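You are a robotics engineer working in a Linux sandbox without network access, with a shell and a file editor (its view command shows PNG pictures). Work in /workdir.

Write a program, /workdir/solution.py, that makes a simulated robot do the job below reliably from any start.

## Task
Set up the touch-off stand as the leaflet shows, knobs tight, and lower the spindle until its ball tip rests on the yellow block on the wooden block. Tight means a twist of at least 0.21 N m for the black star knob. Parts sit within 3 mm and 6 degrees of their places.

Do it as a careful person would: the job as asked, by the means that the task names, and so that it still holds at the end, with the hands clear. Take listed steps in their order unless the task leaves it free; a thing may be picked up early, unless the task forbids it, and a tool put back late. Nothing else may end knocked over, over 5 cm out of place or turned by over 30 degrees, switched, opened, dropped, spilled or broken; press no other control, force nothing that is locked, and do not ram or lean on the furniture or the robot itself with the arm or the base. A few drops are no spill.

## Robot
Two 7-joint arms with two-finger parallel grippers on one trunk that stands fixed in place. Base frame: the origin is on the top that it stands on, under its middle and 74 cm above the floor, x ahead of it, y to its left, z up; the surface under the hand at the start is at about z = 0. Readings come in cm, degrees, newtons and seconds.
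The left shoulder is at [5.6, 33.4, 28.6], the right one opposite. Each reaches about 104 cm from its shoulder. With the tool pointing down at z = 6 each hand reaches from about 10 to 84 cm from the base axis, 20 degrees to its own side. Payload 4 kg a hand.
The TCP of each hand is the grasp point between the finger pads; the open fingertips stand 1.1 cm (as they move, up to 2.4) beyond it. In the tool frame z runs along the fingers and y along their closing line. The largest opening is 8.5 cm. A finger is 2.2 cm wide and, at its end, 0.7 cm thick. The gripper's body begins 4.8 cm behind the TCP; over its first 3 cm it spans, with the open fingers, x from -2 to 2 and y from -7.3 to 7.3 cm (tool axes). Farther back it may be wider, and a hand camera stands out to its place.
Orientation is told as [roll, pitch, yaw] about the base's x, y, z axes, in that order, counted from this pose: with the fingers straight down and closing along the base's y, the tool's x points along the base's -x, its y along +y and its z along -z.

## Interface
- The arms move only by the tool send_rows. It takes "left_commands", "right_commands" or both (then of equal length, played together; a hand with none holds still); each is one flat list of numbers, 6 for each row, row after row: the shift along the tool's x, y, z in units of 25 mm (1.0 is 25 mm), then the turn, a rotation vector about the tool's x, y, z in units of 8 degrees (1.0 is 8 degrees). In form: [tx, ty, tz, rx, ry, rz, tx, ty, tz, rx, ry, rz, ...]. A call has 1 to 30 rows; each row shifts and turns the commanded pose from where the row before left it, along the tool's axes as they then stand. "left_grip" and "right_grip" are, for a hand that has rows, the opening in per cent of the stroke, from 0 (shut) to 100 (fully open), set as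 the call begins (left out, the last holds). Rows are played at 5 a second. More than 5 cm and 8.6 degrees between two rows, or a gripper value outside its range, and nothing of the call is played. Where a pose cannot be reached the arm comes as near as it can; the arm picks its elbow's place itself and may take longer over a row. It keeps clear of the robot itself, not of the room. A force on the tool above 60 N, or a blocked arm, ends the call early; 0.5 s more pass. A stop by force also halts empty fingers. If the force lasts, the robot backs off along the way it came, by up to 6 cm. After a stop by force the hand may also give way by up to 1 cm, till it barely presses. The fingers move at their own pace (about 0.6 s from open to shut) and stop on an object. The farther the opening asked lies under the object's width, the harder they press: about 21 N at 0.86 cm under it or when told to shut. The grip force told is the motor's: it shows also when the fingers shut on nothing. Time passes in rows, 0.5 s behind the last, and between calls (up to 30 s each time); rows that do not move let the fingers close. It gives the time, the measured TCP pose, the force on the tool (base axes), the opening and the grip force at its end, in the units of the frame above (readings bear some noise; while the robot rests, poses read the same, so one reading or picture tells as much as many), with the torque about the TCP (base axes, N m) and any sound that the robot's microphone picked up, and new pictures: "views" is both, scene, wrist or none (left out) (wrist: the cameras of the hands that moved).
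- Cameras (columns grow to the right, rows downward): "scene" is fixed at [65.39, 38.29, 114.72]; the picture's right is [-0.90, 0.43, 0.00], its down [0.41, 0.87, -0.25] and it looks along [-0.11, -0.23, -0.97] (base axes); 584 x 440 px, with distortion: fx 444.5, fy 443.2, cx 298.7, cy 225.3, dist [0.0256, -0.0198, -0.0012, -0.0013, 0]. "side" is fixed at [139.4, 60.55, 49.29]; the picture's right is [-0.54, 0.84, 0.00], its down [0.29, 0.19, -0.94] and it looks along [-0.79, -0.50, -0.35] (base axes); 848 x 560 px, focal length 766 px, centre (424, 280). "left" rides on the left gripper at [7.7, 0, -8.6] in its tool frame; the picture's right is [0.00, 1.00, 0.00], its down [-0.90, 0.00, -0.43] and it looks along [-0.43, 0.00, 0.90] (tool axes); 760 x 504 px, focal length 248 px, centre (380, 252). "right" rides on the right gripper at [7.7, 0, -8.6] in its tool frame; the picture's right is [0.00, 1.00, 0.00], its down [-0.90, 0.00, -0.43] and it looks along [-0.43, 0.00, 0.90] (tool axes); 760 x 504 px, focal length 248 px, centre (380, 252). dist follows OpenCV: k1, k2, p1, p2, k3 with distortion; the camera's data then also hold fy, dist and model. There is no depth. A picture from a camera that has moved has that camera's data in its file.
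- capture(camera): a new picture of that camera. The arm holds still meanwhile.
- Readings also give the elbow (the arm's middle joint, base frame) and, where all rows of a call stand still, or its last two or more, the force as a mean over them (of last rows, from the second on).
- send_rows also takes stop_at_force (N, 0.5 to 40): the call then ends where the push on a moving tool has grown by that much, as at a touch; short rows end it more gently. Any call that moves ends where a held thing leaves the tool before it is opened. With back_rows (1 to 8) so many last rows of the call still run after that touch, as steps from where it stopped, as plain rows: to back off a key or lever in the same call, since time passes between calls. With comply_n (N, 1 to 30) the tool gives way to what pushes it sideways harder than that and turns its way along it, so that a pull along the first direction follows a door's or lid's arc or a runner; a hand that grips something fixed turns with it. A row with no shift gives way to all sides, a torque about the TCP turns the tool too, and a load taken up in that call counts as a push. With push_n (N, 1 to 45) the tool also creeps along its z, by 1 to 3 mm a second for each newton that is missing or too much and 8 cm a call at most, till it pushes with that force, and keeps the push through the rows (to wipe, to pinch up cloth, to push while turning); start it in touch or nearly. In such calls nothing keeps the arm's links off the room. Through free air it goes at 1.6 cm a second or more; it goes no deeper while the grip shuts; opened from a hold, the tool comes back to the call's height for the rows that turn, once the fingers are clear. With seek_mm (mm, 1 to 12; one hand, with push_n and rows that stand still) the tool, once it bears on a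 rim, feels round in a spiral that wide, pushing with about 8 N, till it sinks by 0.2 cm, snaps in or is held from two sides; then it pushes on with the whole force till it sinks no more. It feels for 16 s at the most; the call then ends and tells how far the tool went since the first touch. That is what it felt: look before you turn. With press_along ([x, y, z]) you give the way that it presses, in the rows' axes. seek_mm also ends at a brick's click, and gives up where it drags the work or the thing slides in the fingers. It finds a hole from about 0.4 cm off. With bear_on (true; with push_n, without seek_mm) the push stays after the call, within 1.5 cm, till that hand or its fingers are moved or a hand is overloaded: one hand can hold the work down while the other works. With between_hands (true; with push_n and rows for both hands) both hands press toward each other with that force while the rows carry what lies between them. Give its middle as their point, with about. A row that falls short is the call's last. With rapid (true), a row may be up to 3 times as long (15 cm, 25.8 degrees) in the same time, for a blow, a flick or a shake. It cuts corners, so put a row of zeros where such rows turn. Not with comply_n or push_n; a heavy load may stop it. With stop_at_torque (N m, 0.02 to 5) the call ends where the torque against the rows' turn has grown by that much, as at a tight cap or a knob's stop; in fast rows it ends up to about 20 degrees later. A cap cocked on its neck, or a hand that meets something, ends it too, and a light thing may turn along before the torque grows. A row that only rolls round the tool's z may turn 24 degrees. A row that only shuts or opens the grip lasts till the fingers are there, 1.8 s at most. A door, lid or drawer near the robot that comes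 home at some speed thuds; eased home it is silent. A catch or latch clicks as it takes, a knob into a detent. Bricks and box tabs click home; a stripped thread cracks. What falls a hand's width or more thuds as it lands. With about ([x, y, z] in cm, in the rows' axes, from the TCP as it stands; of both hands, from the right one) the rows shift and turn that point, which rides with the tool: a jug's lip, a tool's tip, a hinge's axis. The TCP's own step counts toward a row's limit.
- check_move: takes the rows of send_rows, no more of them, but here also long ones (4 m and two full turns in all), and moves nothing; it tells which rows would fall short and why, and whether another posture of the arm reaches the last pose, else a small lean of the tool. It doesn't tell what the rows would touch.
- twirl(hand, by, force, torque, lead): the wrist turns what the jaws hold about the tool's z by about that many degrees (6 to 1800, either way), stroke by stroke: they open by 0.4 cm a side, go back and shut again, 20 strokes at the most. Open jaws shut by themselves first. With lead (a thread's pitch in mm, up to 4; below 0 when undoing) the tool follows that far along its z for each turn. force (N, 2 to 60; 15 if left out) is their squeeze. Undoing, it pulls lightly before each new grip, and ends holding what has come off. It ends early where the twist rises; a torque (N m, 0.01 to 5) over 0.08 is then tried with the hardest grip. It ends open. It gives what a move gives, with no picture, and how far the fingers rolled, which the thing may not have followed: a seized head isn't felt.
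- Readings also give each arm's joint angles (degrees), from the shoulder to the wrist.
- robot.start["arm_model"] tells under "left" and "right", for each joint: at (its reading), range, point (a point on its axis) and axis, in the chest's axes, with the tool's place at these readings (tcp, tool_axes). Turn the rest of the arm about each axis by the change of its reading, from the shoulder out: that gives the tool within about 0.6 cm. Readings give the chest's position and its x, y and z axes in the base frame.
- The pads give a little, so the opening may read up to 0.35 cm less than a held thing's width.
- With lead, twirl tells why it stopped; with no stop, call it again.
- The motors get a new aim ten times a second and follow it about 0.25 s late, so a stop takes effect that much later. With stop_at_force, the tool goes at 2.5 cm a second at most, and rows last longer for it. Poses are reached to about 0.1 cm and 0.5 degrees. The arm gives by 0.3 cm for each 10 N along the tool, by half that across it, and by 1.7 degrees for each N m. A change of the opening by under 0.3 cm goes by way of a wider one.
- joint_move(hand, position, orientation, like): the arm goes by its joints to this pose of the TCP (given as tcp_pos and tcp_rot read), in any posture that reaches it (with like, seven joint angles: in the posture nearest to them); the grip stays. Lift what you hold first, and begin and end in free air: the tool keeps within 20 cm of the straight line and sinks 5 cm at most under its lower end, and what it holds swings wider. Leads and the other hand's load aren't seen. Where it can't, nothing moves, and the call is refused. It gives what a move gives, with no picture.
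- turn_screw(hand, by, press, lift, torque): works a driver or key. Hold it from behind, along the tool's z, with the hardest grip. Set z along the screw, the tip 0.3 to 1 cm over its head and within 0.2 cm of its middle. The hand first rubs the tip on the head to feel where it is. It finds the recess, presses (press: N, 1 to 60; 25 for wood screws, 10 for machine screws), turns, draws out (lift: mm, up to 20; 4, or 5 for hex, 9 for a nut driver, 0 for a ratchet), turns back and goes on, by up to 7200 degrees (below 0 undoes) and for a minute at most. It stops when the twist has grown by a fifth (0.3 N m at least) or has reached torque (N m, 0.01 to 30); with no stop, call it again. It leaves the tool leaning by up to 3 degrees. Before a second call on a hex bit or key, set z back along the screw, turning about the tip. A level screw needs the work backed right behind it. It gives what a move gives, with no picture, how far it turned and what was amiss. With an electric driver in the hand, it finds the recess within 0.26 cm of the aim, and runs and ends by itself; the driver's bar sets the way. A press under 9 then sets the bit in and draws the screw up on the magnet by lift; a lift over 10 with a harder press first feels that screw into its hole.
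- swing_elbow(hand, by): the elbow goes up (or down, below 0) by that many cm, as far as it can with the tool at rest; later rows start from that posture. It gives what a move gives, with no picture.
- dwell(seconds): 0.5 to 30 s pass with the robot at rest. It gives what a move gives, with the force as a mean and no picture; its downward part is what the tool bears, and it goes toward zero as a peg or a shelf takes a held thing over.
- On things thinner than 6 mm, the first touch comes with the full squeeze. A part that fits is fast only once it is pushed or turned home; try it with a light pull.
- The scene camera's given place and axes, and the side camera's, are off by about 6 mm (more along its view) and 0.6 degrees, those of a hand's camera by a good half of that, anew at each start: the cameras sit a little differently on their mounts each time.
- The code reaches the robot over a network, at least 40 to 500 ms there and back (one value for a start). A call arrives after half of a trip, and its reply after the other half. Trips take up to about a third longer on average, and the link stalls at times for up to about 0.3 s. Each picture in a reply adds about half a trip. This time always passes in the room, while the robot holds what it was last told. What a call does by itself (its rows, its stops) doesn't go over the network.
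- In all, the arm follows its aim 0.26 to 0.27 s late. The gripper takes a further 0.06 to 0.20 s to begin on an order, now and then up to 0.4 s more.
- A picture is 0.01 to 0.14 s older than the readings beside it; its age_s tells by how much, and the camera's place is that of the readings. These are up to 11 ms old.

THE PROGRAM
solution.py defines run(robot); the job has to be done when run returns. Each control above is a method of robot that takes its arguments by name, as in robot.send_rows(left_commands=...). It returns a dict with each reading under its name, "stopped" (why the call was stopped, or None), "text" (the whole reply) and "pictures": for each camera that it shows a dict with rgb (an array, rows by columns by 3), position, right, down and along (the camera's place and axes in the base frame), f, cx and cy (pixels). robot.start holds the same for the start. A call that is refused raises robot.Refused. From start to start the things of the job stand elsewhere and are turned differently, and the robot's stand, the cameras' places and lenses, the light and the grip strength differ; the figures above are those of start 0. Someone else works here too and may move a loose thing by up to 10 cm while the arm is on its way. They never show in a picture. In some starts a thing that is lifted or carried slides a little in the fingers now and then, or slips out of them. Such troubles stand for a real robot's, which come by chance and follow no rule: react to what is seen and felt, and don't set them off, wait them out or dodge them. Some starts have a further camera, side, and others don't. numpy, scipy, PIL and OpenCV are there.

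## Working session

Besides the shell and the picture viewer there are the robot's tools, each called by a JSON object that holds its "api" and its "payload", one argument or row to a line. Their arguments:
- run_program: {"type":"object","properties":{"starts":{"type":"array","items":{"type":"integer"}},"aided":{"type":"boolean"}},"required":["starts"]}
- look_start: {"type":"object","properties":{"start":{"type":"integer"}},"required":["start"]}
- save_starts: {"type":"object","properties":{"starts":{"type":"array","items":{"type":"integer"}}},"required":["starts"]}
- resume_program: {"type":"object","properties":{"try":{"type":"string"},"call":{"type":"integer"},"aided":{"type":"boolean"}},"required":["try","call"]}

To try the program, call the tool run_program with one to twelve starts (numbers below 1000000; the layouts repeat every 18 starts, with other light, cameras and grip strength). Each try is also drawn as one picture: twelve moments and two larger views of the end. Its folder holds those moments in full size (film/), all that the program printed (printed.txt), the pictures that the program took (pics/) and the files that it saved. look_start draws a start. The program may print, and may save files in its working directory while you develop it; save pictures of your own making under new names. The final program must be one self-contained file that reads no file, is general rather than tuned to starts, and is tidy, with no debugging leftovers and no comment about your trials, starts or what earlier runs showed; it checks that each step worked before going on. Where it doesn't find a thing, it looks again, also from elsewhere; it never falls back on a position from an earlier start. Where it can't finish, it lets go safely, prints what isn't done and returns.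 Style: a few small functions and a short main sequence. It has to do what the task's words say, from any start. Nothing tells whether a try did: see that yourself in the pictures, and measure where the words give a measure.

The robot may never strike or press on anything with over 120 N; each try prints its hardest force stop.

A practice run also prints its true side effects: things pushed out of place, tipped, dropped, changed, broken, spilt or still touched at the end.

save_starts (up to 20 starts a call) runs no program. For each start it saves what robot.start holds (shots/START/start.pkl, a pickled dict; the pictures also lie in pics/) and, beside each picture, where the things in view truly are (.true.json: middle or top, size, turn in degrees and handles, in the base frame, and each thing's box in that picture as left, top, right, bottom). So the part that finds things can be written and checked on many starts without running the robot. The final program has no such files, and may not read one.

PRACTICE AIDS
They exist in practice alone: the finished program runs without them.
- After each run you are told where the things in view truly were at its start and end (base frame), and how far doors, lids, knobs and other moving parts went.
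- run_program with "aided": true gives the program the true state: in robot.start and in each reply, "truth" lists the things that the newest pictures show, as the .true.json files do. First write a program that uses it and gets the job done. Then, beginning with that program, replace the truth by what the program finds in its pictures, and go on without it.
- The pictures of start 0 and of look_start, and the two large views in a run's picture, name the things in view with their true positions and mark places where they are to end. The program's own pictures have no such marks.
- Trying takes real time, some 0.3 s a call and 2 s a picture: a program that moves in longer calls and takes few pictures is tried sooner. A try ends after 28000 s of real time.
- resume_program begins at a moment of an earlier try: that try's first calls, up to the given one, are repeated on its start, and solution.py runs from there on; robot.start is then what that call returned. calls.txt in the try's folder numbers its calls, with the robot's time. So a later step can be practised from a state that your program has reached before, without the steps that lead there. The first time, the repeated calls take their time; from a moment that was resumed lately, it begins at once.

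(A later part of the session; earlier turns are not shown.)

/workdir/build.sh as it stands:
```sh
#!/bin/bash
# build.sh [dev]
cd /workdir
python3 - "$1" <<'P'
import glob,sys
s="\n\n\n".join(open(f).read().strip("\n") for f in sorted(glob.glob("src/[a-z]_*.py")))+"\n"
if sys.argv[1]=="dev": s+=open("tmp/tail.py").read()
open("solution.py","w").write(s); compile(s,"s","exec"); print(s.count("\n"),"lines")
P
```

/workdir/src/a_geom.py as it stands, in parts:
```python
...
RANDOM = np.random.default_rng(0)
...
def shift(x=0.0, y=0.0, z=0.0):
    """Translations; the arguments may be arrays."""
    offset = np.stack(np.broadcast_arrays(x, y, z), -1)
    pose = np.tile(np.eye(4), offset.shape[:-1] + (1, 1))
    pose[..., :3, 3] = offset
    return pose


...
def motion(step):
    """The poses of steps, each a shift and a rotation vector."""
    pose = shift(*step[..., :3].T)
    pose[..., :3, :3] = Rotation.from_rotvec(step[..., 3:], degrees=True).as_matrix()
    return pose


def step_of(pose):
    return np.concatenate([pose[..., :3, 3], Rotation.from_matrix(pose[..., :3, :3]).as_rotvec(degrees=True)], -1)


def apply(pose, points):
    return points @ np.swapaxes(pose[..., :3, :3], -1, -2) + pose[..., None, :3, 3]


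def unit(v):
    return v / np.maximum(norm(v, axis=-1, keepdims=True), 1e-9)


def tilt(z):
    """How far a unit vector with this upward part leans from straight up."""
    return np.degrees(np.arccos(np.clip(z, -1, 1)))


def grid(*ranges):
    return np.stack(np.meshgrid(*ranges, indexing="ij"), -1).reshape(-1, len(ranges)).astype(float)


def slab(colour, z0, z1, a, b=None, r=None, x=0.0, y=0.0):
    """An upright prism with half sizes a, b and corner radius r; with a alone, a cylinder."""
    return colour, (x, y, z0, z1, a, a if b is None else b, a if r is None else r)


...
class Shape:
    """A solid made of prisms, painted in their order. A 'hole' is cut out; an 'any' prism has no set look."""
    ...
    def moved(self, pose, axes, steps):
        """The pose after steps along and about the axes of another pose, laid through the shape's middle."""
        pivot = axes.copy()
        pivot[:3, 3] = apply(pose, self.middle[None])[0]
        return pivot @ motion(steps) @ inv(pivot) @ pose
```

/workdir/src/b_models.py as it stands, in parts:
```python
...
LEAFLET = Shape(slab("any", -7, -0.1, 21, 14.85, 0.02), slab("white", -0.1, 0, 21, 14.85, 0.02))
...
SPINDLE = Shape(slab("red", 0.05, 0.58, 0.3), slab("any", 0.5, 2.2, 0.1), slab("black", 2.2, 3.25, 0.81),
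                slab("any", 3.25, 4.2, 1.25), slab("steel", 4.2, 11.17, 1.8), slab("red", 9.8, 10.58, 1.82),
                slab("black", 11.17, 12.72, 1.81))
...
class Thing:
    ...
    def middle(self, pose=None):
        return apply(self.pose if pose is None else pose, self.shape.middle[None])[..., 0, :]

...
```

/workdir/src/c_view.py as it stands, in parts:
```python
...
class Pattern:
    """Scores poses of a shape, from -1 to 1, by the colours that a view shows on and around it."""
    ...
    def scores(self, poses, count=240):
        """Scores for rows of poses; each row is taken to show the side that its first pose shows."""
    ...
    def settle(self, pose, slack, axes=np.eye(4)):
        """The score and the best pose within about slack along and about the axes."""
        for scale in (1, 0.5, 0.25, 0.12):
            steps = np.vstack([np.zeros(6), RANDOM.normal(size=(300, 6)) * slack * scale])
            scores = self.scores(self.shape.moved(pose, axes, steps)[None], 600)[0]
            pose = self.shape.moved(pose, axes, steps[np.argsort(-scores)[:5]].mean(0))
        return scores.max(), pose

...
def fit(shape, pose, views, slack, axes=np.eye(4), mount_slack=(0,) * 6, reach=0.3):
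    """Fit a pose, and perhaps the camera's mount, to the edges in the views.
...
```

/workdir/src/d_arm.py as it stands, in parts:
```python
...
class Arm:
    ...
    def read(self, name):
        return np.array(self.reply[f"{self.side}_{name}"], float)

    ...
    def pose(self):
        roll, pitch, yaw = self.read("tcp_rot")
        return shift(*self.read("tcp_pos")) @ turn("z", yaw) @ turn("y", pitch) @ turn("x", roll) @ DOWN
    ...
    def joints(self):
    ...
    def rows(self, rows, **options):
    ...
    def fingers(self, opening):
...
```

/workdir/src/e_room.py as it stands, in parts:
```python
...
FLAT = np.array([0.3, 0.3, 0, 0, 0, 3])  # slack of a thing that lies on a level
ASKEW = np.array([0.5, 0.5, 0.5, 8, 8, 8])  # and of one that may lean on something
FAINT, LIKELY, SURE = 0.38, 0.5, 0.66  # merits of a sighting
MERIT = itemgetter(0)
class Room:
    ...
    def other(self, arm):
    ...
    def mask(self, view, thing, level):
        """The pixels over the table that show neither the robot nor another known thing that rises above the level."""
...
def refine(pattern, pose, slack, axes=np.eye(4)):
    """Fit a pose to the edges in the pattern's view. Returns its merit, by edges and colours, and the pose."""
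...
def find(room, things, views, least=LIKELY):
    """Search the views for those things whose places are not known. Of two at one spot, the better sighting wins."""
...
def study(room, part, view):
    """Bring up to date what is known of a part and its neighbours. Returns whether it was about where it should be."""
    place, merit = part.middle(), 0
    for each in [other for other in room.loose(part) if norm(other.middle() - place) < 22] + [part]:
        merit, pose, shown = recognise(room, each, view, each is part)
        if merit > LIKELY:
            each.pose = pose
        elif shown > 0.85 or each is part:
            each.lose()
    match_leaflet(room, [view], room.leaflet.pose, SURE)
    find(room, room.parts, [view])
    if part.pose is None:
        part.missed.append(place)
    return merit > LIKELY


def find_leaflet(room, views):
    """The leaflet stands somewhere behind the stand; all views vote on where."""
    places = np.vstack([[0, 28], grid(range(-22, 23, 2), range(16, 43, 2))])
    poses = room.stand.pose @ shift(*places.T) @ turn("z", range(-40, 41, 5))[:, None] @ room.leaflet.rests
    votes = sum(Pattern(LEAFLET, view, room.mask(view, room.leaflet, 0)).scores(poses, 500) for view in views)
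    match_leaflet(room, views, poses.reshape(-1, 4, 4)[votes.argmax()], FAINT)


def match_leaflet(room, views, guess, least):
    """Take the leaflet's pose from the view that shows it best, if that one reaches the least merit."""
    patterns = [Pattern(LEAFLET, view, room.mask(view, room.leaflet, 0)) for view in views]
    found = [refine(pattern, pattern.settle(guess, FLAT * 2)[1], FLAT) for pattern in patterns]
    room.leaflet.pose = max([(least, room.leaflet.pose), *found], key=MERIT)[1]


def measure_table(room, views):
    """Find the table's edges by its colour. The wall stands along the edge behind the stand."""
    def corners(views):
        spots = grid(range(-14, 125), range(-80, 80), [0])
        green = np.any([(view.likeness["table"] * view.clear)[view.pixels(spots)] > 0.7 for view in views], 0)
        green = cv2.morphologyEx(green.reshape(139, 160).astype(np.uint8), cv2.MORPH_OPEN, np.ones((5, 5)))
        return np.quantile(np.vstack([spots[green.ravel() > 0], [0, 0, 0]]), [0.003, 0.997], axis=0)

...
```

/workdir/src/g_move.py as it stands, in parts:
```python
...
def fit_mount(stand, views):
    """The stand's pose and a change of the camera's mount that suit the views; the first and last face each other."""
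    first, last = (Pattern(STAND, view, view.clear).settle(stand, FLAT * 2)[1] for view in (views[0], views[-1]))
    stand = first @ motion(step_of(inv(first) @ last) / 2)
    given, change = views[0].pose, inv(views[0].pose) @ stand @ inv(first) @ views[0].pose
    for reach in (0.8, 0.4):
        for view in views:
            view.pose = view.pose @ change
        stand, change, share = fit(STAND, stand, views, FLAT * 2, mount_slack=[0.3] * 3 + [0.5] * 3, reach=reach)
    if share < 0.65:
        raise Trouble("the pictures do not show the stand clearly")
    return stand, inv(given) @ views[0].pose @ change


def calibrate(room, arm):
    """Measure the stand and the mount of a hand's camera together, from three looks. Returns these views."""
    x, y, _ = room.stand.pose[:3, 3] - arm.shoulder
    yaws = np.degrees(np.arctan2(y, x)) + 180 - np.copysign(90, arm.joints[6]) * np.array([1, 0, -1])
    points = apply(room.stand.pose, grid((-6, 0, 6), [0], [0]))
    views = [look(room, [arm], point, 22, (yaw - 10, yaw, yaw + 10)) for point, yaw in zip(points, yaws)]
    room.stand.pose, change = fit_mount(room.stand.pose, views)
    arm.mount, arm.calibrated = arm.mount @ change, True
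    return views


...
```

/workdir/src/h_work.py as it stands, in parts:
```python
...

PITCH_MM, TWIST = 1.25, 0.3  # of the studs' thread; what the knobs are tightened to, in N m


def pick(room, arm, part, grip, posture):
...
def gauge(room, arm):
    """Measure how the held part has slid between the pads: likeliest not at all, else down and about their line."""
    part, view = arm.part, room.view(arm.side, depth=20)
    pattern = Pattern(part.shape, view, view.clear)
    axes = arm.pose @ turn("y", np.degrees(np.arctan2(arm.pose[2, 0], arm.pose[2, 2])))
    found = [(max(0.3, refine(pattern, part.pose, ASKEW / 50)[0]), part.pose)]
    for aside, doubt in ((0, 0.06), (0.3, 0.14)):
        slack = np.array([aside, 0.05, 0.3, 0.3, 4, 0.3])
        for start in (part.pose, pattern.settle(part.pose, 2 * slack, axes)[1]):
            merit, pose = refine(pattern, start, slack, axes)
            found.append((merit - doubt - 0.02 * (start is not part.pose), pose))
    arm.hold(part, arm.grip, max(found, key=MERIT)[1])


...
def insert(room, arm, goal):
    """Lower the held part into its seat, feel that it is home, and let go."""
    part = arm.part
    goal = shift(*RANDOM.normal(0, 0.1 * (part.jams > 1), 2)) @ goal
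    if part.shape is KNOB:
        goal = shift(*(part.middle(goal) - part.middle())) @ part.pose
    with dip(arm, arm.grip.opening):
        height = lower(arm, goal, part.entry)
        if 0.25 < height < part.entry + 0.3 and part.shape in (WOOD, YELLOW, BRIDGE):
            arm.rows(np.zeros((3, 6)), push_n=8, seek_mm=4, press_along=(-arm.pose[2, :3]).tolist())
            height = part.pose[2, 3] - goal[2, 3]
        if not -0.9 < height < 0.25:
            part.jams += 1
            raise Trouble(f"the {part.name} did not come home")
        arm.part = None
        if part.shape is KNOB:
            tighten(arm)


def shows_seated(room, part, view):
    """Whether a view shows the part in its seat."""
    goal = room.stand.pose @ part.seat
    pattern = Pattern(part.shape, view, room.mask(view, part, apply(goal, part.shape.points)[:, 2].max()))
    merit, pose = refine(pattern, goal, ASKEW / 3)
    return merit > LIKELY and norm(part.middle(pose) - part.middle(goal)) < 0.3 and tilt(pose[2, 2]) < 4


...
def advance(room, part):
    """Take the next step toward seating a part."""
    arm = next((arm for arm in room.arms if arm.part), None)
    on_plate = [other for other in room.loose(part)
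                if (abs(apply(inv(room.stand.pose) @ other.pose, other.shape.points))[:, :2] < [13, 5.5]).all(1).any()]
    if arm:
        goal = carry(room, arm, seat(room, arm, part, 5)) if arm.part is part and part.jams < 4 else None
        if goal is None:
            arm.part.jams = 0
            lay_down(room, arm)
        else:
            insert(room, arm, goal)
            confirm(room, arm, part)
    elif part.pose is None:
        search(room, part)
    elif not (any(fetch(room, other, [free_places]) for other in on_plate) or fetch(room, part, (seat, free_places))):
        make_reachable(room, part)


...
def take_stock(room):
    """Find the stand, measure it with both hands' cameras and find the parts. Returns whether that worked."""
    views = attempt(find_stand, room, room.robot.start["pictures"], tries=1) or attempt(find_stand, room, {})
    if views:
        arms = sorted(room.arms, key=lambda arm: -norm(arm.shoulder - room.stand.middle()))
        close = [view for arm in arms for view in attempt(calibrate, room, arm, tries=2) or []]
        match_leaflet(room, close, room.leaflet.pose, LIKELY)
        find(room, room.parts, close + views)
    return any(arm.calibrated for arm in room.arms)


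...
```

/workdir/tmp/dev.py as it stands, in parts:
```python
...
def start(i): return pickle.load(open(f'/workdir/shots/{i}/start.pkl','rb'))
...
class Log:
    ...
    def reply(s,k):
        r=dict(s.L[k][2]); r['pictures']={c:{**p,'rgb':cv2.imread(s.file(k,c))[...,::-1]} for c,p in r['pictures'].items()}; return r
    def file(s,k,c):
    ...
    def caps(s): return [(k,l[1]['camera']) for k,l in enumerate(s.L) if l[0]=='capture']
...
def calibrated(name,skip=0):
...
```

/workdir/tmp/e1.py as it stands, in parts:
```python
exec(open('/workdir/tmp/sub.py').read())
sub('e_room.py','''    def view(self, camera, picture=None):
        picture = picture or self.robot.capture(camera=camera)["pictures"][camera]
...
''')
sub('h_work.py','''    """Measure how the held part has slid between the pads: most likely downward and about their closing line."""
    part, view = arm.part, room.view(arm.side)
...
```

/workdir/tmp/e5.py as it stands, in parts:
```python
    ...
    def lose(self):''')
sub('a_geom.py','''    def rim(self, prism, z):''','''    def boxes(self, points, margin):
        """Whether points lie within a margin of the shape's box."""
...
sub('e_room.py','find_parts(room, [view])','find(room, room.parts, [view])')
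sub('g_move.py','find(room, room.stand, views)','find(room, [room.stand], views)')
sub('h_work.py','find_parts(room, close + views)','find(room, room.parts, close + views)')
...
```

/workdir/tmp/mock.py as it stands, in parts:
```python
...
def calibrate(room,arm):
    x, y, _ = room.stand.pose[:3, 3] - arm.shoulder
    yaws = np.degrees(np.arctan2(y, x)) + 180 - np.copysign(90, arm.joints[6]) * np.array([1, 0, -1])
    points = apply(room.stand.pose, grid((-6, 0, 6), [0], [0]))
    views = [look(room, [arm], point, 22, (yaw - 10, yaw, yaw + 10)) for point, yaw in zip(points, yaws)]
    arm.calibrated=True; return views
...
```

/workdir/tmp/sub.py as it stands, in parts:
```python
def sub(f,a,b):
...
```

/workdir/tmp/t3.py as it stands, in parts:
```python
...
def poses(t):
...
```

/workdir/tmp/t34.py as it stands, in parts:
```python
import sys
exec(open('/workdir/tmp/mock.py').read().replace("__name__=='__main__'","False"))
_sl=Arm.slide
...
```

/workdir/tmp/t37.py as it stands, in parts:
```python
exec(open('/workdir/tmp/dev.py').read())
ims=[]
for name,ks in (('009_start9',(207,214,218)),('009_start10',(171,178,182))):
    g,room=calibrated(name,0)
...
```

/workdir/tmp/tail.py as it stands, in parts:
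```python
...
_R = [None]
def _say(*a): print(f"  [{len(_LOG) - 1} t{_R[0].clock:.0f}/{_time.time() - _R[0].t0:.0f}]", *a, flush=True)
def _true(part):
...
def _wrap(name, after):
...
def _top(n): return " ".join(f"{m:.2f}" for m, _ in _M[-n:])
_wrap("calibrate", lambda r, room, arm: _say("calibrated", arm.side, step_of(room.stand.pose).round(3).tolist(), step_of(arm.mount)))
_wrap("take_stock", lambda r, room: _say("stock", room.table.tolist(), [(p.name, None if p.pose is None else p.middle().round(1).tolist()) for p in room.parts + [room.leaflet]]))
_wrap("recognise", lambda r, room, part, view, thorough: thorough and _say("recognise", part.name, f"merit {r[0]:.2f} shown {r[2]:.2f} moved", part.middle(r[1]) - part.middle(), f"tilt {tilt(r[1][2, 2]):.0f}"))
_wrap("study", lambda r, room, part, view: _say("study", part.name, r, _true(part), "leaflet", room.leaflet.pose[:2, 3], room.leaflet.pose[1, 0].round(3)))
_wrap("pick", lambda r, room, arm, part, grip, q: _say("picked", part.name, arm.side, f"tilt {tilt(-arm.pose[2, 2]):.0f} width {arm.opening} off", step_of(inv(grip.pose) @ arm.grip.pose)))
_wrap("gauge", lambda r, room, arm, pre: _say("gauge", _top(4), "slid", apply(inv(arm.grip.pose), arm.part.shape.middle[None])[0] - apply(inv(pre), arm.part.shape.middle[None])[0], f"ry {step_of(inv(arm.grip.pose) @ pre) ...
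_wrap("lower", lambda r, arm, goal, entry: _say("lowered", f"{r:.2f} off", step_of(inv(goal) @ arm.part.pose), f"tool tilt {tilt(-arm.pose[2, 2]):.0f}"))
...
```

View /workdir/tmp/a.png

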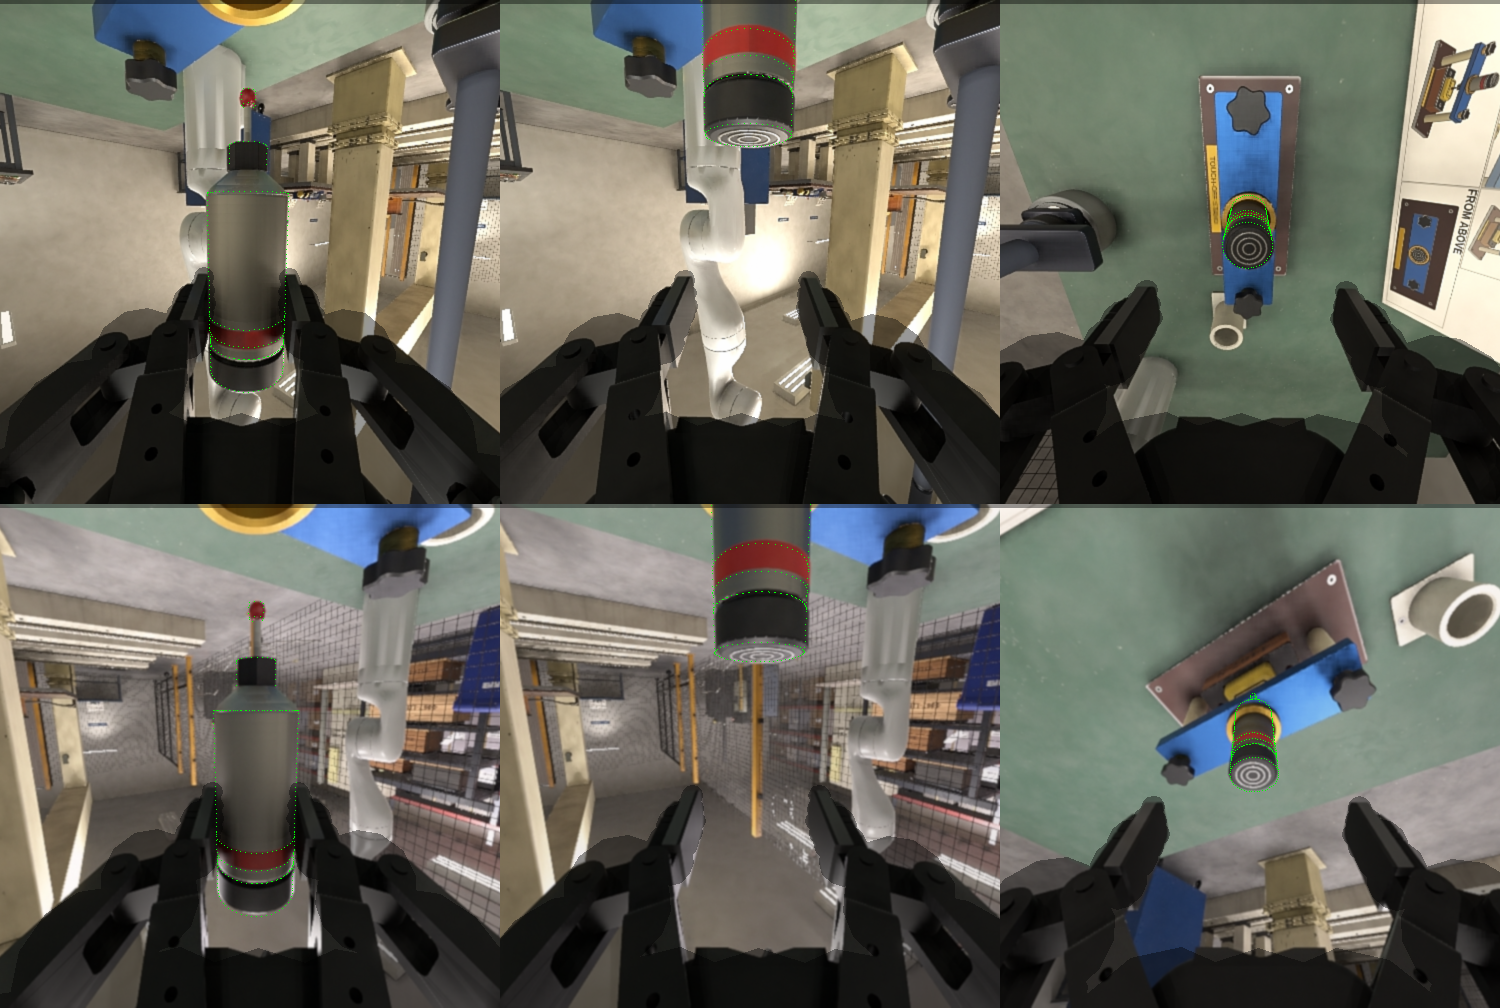

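```bash
cd /workdir; export OMP_NUM_THREADS=1 OPENBLAS_NUM_THREADS=1
cat > tmp/t38.py <<'E'
exec(open('/workdir/tmp/dev.py').read())
HEAD=Shape(slab("any",6.2,6.9,2.6),slab("steel", 6.9, 11.17, 1.8), slab("red", 9.8, 10.58, 1.82), slab("black", 11.17, 12.72, 1.81))
for name,ks in (('009_start9',(214,218,193)),('009_start10',(178,182,158))):
    g,room=calibrated(name,0)
    for p in room.parts: p.pose=room.stand.pose@p.seat
    part=room.parts[6]
    for k in ks:
        v=g.view(room,k); cam=g.L[k][1]['camera']
        v2=room.view(cam,g.reply(k)['pictures'][cam],20); out=[]
        for view in (v,v2):
          for sh in (SPINDLE,HEAD):
            for m in (room.mask(view,part,20.2),view.clear):
                pat=Pattern(sh,view,m); P,_,share=fit(sh,part.pose,[view],ASKEW/3); out.append(f"{share:.2f}/{pat.scores(P[None,None],900)[0,0]:.2f}")
        print(k,*out)
    # leaflet
    views=[g.view(room,k) for k,_ in g.caps()[:6]]; T=room.leaflet.pose
    for d in ((0,0,0),(1.2,-1,2),(-1.5,1,-3),(2,2,4),(-2,-2,4),(3,0,-5),(0,3,0)):
        P=LEAFLET.moved(T,np.eye(4),np.array([d[0],d[1],0,0,0,d[2]],float)); out=[]
        for reach in (2,3.5):
            Q,_,sh=fit(LEAFLET,P,views,FLAT*5,reach=reach); out.append((round(sh,2),(Q-T)[:2,3],round(step_of(inv(T)@Q)[3:]@T[2,:3],1)))
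        print(d,out)
E
time python3 tmp/t38.py
```

```text
009_start9 right [ 25.52   4.97 -90.32] [ 0.27  0.28  0.15  0.18 -0.34 -0.19]
009_start9 left [ 25.5    4.99 -89.51] [ 0.12 -0.03 -0.74 -0.47 -0.   -0.56]
214 0.66/0.15 0.66/0.20 0.73/0.26 0.73/0.31 0.65/0.01 0.65/0.01 0.64/0.01 0.64/0.02
218 0.66/0.51 0.66/0.51 0.66/0.56 0.66/0.56 0.66/0.51 0.66/0.51 0.66/0.56 0.66/0.56
193 0.37/0.13 0.37/0.13 0.42/0.08 0.42/0.08 0.37/0.12 0.37/0.12 0.42/0.08 0.42/0.08
(0, 0, 0) [(np.float64(0.71), array([-0.12, -0.15]), np.float64(-0.2)), (np.float64(0.71), array([-0.11, -0.15]), np.float64(-0.2))]
(1.2, -1, 2) [(np.float64(0.5), array([ 0.6 , -0.87]), np.float64(2.0)), (np.float64(0.46), array([ 0.24, -0.09]), np.float64(1.3))]
(-1.5, 1, -3) [(np.float64(0.7), array([-0.12, -0.15]), np.float64(-0.2)), (np.float64(0.71), array([-0.12, -0.15]), np.float64(-0.2))]
(2, 2, 4) [(np.float64(0.29), array([1.38, 0.66]), np.float64(4.7)), (np.float64(0.46), array([0.42, 0.11]), np.float64(2.1))]
(-2, -2, 4) [(np.float64(0.71), array([-0.01, -0.98]), np.float64(-0.1)), (np.float64(0.71), array([-0.12, -0.15]), np.float64(-0.2))]
(3, 0, -5) [(np.float64(0.29), array([2.23, 0.18]), np.float64(-7.2)), (np.float64(0.35), array([1.4 , 0.42]), np.float64(-3.5))]
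(0, 3, 0) [(np.float64(0.4), array([-0.03,  3.02]), np.float64(2.0)), (np.float64(0.38), array([-0.  ,  2.67]), np.float64(2.1))]
009_start10 right [ 49.98   9.51 179.98] [-0.12 -0.18  0.51 -0.2  -0.51 -0.07]
009_start10 left [ 50.     9.48 179.65] [ 0.11 -0.28  0.37  0.03 -0.03  0.31]
178 0.72/0.13 0.72/0.14 0.71/0.21 0.71/0.13 0.72/0.13 0.72/0.14 0.71/0.21 0.71/0.12
182 0.65/0.49 0.65/0.49 0.77/0.71 0.77/0.71 0.65/0.49 0.65/0.49 0.77/0.71 0.77/0.71
158 0.37/0.13 0.37/0.13 0.37/0.07 0.37/0.07 0.37/0.13 0.37/0.13 0.37/0.07 0.37/0.07
(0, 0, 0) [(np.float64(0.77), array([-0. ,  0.1]), np.float64(-0.3)), (np.float64(0.54), array([-0.07, -0.46]), np.float64(1.8))]
(1.2, -1, 2) [(np.float64(0.55), array([-0.08, -0.69]), np.float64(2.4)), (np.float64(0.54), array([-0.08, -0.61]), np.float64(2.3))]
(-1.5, 1, -3) [(np.float64(0.79), array([-0.  ,  0.11]), np.float64(-0.3)), (np.float64(0.76), array([0.  , 0.08]), np.float64(-0.4))]
(2, 2, 4) [(np.float64(0.81), array([-0.  ,  0.12]), np.float64(-0.2)), (np.float64(0.76), array([0.  , 0.09]), np.float64(-0.4))]
(-2, -2, 4) [(np.float64(0.57), array([-1.1 , -0.62]), np.float64(2.3)), (np.float64(0.52), array([-0.08, -0.55]), np.float64(2.0))]
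(3, 0, -5) [(np.float64(0.57), array([ 3.17, -0.59]), np.float64(-0.6)), (np.float64(0.6), array([ 3.17, -0.6 ]), np.float64(-0.6))]
(0, 3, 0) [(np.float64(0.8), array([-0.  ,  0.11]), np.float64(-0.2)), (np.float64(0.77), array([0.  , 0.09]), np.float64(-0.4))]
real	0m28.167s
user	0m26.994s
sys	0m0.699s
```

```bash
cd /workdir; export OMP_NUM_THREADS=1 OPENBLAS_NUM_THREADS=1
cat > tmp/t39.py <<'E'
exec(open('/workdir/tmp/dev.py').read())
for name,ks in (('009_start9',((39,0,32),(61,1,54),(81,2,74),(193,5,186),(214,6,207),(218,6,193))),('009_start10',((41,0,34),(60,1,53),(93,2,85),(158,5,151),(178,6,171),(182,6,158)))):
    g,room=calibrated(name,0)
    for k,pi,k0 in ks:
        part=room.parts[pi]; out=[]
        for p in room.parts[:pi+1]: p.pose=room.stand.pose@p.seat
        for kk,d in ((k,0),(k,.4),(k0,0)):
            v=g.view(room,kk); goal=shift(z=-d)@room.stand.pose@part.seat
            P,_,share=fit(part.shape,goal,[v],ASKEW/3); pat=Pattern(part.shape,v,room.mask(v,part,apply(goal, part.shape.points)[:, 2].max()))
            out.append(f"{share:.2f}/{pat.scores(P[None,None],900)[0,0]:.2f} d{norm(part.middle(P)-part.middle(goal)):.2f} t{tilt(P[2,2]):.1f} |")
        print(k,part.name.ljust(14),*out)
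E
time python3 tmp/t39.py
```

```text
009_start9 right [ 25.52   4.97 -90.32] [ 0.27  0.28  0.15  0.18 -0.34 -0.19]
009_start9 left [ 25.5    4.99 -89.51] [ 0.12 -0.03 -0.74 -0.47 -0.   -0.56]
39 wooden block   0.75/0.69 d0.12 t1.4 | 0.73/0.69 d0.10 t1.5 | 0.03/-0.06 d0.06 t0.5 |
61 yellow block   0.89/0.62 d0.09 t1.6 | 0.89/0.61 d0.34 t1.8 | 0.48/-0.01 d0.08 t1.2 |
81 bridge         0.89/0.81 d0.02 t0.3 | 0.87/0.80 d0.35 t0.6 | 0.19/-0.04 d0.09 t0.6 |
193 bushing        0.76/0.60 d0.09 t0.8 | 0.69/0.61 d0.26 t1.6 | 0.24/0.10 d0.05 t1.4 |
214 spindle        0.66/0.15 d0.10 t1.1 | 0.36/0.11 d0.08 t0.8 | 0.16/-0.10 d0.05 t0.5 |
218 spindle        0.66/0.51 d0.04 t0.8 | 0.65/0.49 d0.06 t1.6 | 0.37/0.13 d0.09 t0.4 |
009_start10 right [ 49.98   9.51 179.98] [-0.12 -0.18  0.51 -0.2  -0.51 -0.07]
009_start10 left [ 50.     9.48 179.65] [ 0.11 -0.28  0.37  0.03 -0.03  0.31]
41 wooden block   0.91/0.73 d0.13 t1.3 | 0.93/0.73 d0.20 t1.3 | 0.17/-0.06 d0.11 t0.2 |
60 yellow block   0.83/0.47 d0.12 t0.2 | 0.84/0.47 d0.33 t0.4 | 0.48/-0.08 d0.17 t0.9 |
93 bridge         0.88/0.81 d0.09 t0.4 | 0.88/0.81 d0.37 t0.6 | 0.18/-0.01 d0.08 t0.5 |
158 bushing        0.82/0.61 d0.07 t0.2 | 0.80/0.63 d0.30 t0.5 | 0.24/-0.08 d0.13 t1.7 |
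178 spindle        0.72/0.13 d0.05 t0.6 | 0.38/0.07 d0.04 t1.2 | 0.28/-0.11 d0.05 t0.8 |
182 spindle        0.65/0.49 d0.12 t1.0 | 0.62/0.50 d0.09 t0.6 | 0.37/0.13 d0.05 t0.2 |
real	0m19.755s
user	0m18.824s
sys	0m0.460s
```

```bash
cd /workdir; export OMP_NUM_THREADS=1 OPENBLAS_NUM_THREADS=1
cat > tmp/e2.py <<'E'
exec(open('/workdir/tmp/sub.py').read())
sub('h_work.py','max(0.3, refine(pattern, part.pose, ASKEW / 50)[0])','max(0.2, refine(pattern, part.pose, ASKEW / 50)[0])')
sub('h_work.py','return merit > LIKELY and norm(part.middle(pose) - part.middle(goal)) < 0.3','return merit > FAINT and norm(part.middle(pose) - part.middle(goal)) < 0.3')
sub('h_work.py','''    goal = shift(*RANDOM.normal(0, 0.1 * (part.jams > 1), 2)) @ goal
''','''    goal = shift(*NUDGES[part.jams] * np.cross(arm.pose[:3, 1], [0, 0, 1])) @ goal
''')
sub('h_work.py','''what the knobs are tightened to, in N m
''','''what the knobs are tightened to, in N m
NUDGES = (0, 0.14, -0.14)  # across the pads, for each go at a seat in one grip
''')
sub('h_work.py','part.jams < 4','part.jams < len(NUDGES)')
sub('h_work.py','match_leaflet(room, close, room.leaflet.pose, LIKELY)','measure_leaflet(room, close)')
sub('e_room.py','''    match_leaflet(room, [view], room.leaflet.pose, SURE)
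''','')
sub('e_room.py','''    votes = sum(Pattern(LEAFLET, view, room.mask(view, room.leaflet, 0)).scores(poses, 500) for view in views)
    match_leaflet(room, views, poses.reshape(-1, 4, 4)[votes.argmax()], FAINT)


def match_leaflet(room, views, guess, least):
    """Take the leaflet's pose from the view that shows it best, if that one reaches the least merit."""
    patterns = [Pattern(LEAFLET, view, room.mask(view, room.leaflet, 0)) for view in views]
    found = [refine(pattern, pattern.settle(guess, FLAT * 2)[1], FLAT) for pattern in patterns]
    room.leaflet.pose = max([(least, room.leaflet.pose), *found], key=MERIT)[1]
''','''    patterns = [Pattern(LEAFLET, view, room.mask(view, room.leaflet, 0)) for view in views]
    guess = poses.reshape(-1, 4, 4)[sum(pattern.scores(poses, 500) for pattern in patterns).argmax()]
    found = [refine(pattern, pattern.settle(guess, FLAT * 2)[1], FLAT) for pattern in patterns]
    room.leaflet.pose = max([(FAINT, None), *found], key=MERIT)[1]


def measure_leaflet(room, views):
    """Fit the leaflet to its edges in all of the views at once, from several guesses."""
    guesses = LEAFLET.moved(room.leaflet.pose, np.eye(4), RANDOM.normal(size=(14, 6)) * [1.5, 1.5, 0, 0, 0, 3])
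    found = [fit(LEAFLET, guess, views, FLAT * 5, reach=2.5)[::-2] for guess in guesses]
    room.leaflet.pose = max([(LIKELY, room.leaflet.pose), *found], key=MERIT)[1]
''')
sub('h_work.py','''        measure_leaflet(room, close)
        find(room, room.parts, close + views)
    return any(arm.calibrated for arm in room.arms)''','''        if close:
            measure_leaflet(room, close)
            find(room, room.parts, close + views)
    return any(arm.calibrated for arm in room.arms)''')
sub('a_geom.py','''def apply(pose, points):''','''def halfway(first, second):
    return first @ motion(step_of(inv(first) @ second) / 2)


def apply(pose, points):''')
sub('g_move.py','stand = first @ motion(step_of(inv(first) @ last) / 2)','stand = halfway(first, last)')
sub('g_move.py','grid((-6, 0, 6), [0], [0])','grid((-9, 0, 9), [0], [0])')
sub('g_move.py','''    room.stand.pose, change = fit_mount(room.stand.pose, views)
''','''    stand, change = fit_mount(room.stand.pose, views)
    room.stand.pose = halfway(stand, room.stand.pose) if room.other(arm).calibrated else stand
''')
E
python3 tmp/e2.py; cat tmp/mock.py; cat tmp/t27.py
```

```text
exec(open('/workdir/tmp/dev.py').read())
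import copy
VERBOSE='-v' in sys.argv
class Mock:
    class Refused(Exception): pass
    def __init__(s,i):
        s.start=start(i); s.world=true_room(Still(i),i); s.clock=0; s.hops=0; s.pics=0; s.turns=0; s.gap=9
        s.q={a.side:a.joints for a in s.world.arms}; s.T={a.side:a.pose for a in s.world.arms}; s.w={'left':8.5,'right':8.5}; s.held={}
        s.A={a.side:a for a in s.world.arms}
    def reply(s,stopped=None,**k):
        r=dict(stopped=stopped,**k)
        for h,a in s.A.items():
            r[h+'_tcp_pos']=s.T[h][:3,3]; r[h+'_joint angles']=s.q[h]*a.signs; r[h+'_grip_width']=s.w[h]
            with warnings.catch_warnings(action='ignore'): r[h+'_tcp_rot']=Rotation.from_matrix((s.T[h]@DOWN)[:3,:3]).as_euler('xyz',degrees=True)
        return r
    def place(s,h,T):
        s.T[h]=T
        if h in s.held: p,rel=s.held[h]; p.pose=T@rel
    def joint_move(s,hand,position,orientation,like):
        q=np.array(like)*s.A[hand].signs; dt=abs(q-s.q[hand]).max()/20+.9; s.clock+=dt; s.hops+=1
        s.q[hand]=q; s.place(hand,s.A[hand].chain(q)[2])
        if VERBOSE: print('      hop',hand,q.round().astype(int),s.T[hand][:3,3].round(),'%.0fs'%dt)
        return s.reply()
    def twirl(s,hand,by,**k):
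        s.held.pop(hand,None); s.w[hand]=4.4; s.turns+=1; s.clock+=88
        return s.reply(None if s.turns%2 else 'the torque asked for',**{'fingers rolled':by})
    def send_rows(s,stop_at_force=None,**k):
        h='left' if 'left_commands' in k else 'right'; rows=np.reshape(k[h+'_commands'],(-1,6))*[2.5,2.5,2.5,8,8,8]
        assert len(rows)<=30 and norm(rows[:,:3],axis=1).max()<5 and norm(rows[:,3:],axis=1).max()<8.6
        s.clock+=.7+max(len(rows)*.2,norm(rows[:,:3],axis=1).sum()/2.5*bool(stop_at_force))
        if h+'_grip' in k:
            s.w_before=s.w[h]; s.w[h]=k[h+"_grip"]*.085
            if s.w[h]>0: s.held.pop(h,None)
            elif s.w_before>0:
                for p in s.world.parts:
                    if p.shape.distance(apply(inv(p.pose)@s.T[h],np.array([[0,y,1.6] for y in(-2,-1,0,1,2,2.5)]))).min()<.3:
                        y=apply(inv(s.T[h])@p.pose,p.shape.points)[:,1]; s.w[h]=np.ptp(y); s.held[h]=p,inv(s.T[h])@p.pose
        if not rows.any(): return s.reply()
        for row in rows:
            T=s.T[h]@motion(row); qs=s.A[h].postures(T); ok=~np.isnan(qs).any(1)
            if not ok.any(): print('      SHORT',h,T[:3,3],s.q[h]); return s.reply()
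            s.q[h]=qs[ok][abs(qs[ok]-s.q[h]).max(1).argmin()]; down=T[2,3]<s.T[h][2,3]; s.place(h,T)
            if h in s.held and down:
                p=s.held[h][0]; S=s.world.stand.pose@p.seat; low=apply(p.pose,p.shape.points)[:,2].min()
                floor=S[2,3]+p.fall if norm((p.pose-S)[:2,3])<.3 and p.pose[2,2]>.99 else 0
                if low<floor: s.place(h,shift(z=floor-low)@T); return s.reply('force')
            b=s.world.parts[2]
            if s.w[h]==0:
                tip=(T@shift(z=fingertip(0)))[:3,3]; d=tip[:2]-b.middle()[:2]
                if tip[2]<1.7 and 1<norm(d)<2.2: b.pose=shift(*(d-unit(d)))@b.pose
        return s.reply()
def view(room,camera,picture=None): room.robot.pics+=picture is None
Room.view=view
def study(room,part,view):
    t=room.robot.world.parts[room.parts.index(part)]; near=norm(t.middle()-part.middle())<3; part.pose=t.pose.copy(); return near
def find(room,things,views,least=0):
    for p,t in zip(room.parts,room.robot.world.parts):
        if p.pose is None: p.pose=t.pose.copy()
def gauge(room,arm): room.robot.pics+=1
def shows_seated(room,part,view):
    t=room.robot.world.parts[room.parts.index(part)]; return norm((t.pose-room.stand.pose@part.seat)[:3,3])<1
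def find_stand(room,pictures):
    w=room.robot.world; room.stand.pose,room.leaflet.pose,room.table,room.wall=w.stand.pose,w.leaflet.pose,w.table,w.wall; return [None]*3
def match_leaflet(*a): pass
def calibrate(room,arm):
    x, y, _ = room.stand.pose[:3, 3] - arm.shoulder
    yaws = np.degrees(np.arctan2(y, x)) + 180 - np.copysign(90, arm.joints[6]) * np.array([1, 0, -1])
    points = apply(room.stand.pose, grid((-6, 0, 6), [0], [0]))
    views = [look(room, [arm], point, 22, (yaw - 10, yaw, yaw + 10)) for point, yaw in zip(points, yaws)]
    arm.calibrated=True; return views
def traced(name):
    f=globals()[name]
    def g(room,*a):
        if name=='pick': T=a[0].chain(a[3])[2]; print(f"    pick {a[1].name} {a[0].side} tilt {tilt(-T[2,2]):.0f} t={room.robot.clock:.0f}")
        elif name=='insert': print(f"    insert tilt {tilt(-a[0].pose[2,2]):.0f}",a[0].joints.round().astype(int))
        else: print('   ',name)
        r=f(room,*a)
        if name=='drag': print('     ->',a[0].middle())
        return r
    globals()[name]=g
for n in ('lay_down','drag','make_reachable','search')+('pick','insert')*(VERBOSE or '-p' in sys.argv): traced(n)
_ch=cheapest; _cg=choose_grip; _C=[]
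def cheapest(*a): r=_ch(*a); _C.append(r[0]); return r
def choose_grip(room,part,aim,spare):
    _C.clear(); t0=time.process_time(); r=_cg(room,part,aim,spare)
    if '-c' in sys.argv: print('       grip',part.name,aim.__name__,spare,np.array(_C),'%.0fs'%(time.process_time()-t0))
    return r
if __name__=='__main__':
  for i in [int(a) for a in sys.argv[1:] if a[0]!='-']:
    m=Mock(i); t0=time.process_time(); print('start',i); run(m); print(f'  clock {m.clock:.0f} hops {m.hops} pics {m.pics} cpu {time.process_time()-t0:.0f}',flush=True)
exec(open('/workdir/tmp/dev.py').read())
for i in map(int,sys.argv[1:]):
    t0=time.time()
    room=Room(Still(i)); pics=room.robot.start['pictures']
    if i>=18 and i%2 and 'side' in room.cameras: room.cameras.remove('side')
    try: views=find_stand(room,pics)
    except Exception as e: print(i,'FAILED',repr(e)); continue
    T=truth(i)
    e=(room.leaflet.pose-true_pose([t for t in T if key(t)=='leaflet'][0]))[:2,[3,0]].T.ravel().round(2)
    print(i,'stand',step_of(inv(stand_pose(i))@room.stand.pose)[[0,1,5]].round(1),'table',room.table[:,:2].ravel(),'leaflet',e,'t',round(time.time()-t0),end=' ')
    find_parts(room,views[:2]); find_parts(room,views)
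    for th in room.parts:
        if th.pose is None: print(th.name[:4],'MISS',end=' '); continue
        t=min([t for t in T if SHAPES[key(t)] is th.shape],key=lambda t:norm(th.middle(true_pose(t))-th.middle())); d=norm(th.middle(true_pose(t))-th.middle()); ang=tilt(true_pose(t)[:3,2]@th.pose[:3,2])
        if th.shape is SPINDLE: ang=min(ang,180-ang)
        if d>3 or ang>25: print(th.name[:4],'WRONG',th.middle().round(),round(ang),end=' ')
    print(round(time.time()-t0),flush=True)
```

```bash
cd /workdir; export OMP_NUM_THREADS=1 OPENBLAS_NUM_THREADS=1
python3 - <<'E'
f='/workdir/tmp/mock.py'; s=open(f).read()
s=s.replace('def view(room,camera,picture=None)','def view(room,camera,picture=None,depth=0)').replace('def match_leaflet','def measure_leaflet').replace('(-6, 0, 6)','(-9, 0, 9)'); open(f,'w').write(s)
f='/workdir/tmp/tail.py'; s=open(f).read()
s=s.replace('"gauge", _top(4)','"gauge", _top(5)')
s=s.replace('''_wrap("study", lambda r, room, part, view: _say("study", part.name, r, _true(part), "leaflet", room.leaflet.pose[:2, 3], room.leaflet.pose[1, 0].round(3)))''','''_wrap("study", lambda r, room, part, view: _say("study", part.name, r, _true(part)))
_wrap("measure_leaflet", lambda r, room, views: _say("leaflet", apply(room.leaflet.pose, np.array([[0, 0, 0.]]))[0] + 2.18 * unit(room.leaflet.pose[:3, 1] * [1, 1, 0]), np.degrees(np.arctan2(*room.leaflet.pose[1::-1, 0])).round(1), [(t["centre"], t["yaw"]) for t in _R[0].start.get("truth") or [] if "leaflet" in t["name"]]))
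_P = []
def _probe(r, arm):
    _P.append(1)
    if len(_P) != 1 or not _R[0].start.get("truth"): return
    out = []; q = arm.joints[6]; m0 = arm.read("moment")[2]; arm.fingers(0); way = -1 if q > 165 else 1
    for i in range(9):
        out.append((round(arm.joints[6] - q, 1), round(arm.read("moment")[2] - m0, 2)))
        if abs(out[-1][1]) > 0.34 or way < 0: break
        arm.rows(np.array([[0, 0, 0, 0, 0, 1.5], [0] * 6, [0] * 6, [0] * 6]))
    _say("probe", arm.opening, np.array(out).tolist()); arm.fingers(4.5)
_wrap("tighten", _probe)''')
s=s.replace('''for p in room.parts + [room.leaflet]]))''','''for p in room.parts + [room.leaflet]]) or [_say("   ", p.name, _true(p)) for p in room.parts])''')
s=s.replace('''("stock", room.table.tolist(), [(p.name, None''','''("stock", room.table.tolist(), [(p.name[:4], None''')
open(f,'w').write(s)
E
./build.sh dev; (time python3 tmp/mock.py 0 3 9 8 12) 2>&1 | tail -30
```

```text
1397 lines
start 0
    lay_down
The stand is set up and the spindle rests on the block.
  clock 718 hops 33 pics 27 cpu 18
start 3
    lay_down
The stand is set up and the spindle rests on the block.
  clock 711 hops 34 pics 27 cpu 18
start 9
The stand is set up and the spindle rests on the block.
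  clock 680 hops 32 pics 25 cpu 18
start 8
    lay_down
    lay_down
    lay_down
The stand is set up and the spindle rests on the block.
  clock 805 hops 44 pics 31 cpu 39
start 12
    lay_down
The stand is set up and the spindle rests on the block.
  clock 721 hops 34 pics 27 cpu 23

real	2m4.397s
user	1m51.391s
sys	0m4.535s
```

```bash
cd /workdir; nohup sh -c 'for i in $(seq 1 60); do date; ps -eo pcpu,rss,args --sort=-pcpu | head -5 | cut -c1-120; sleep 120; done' > tmp/ps.log 2>&1 &
nproc
```

```text
2
```

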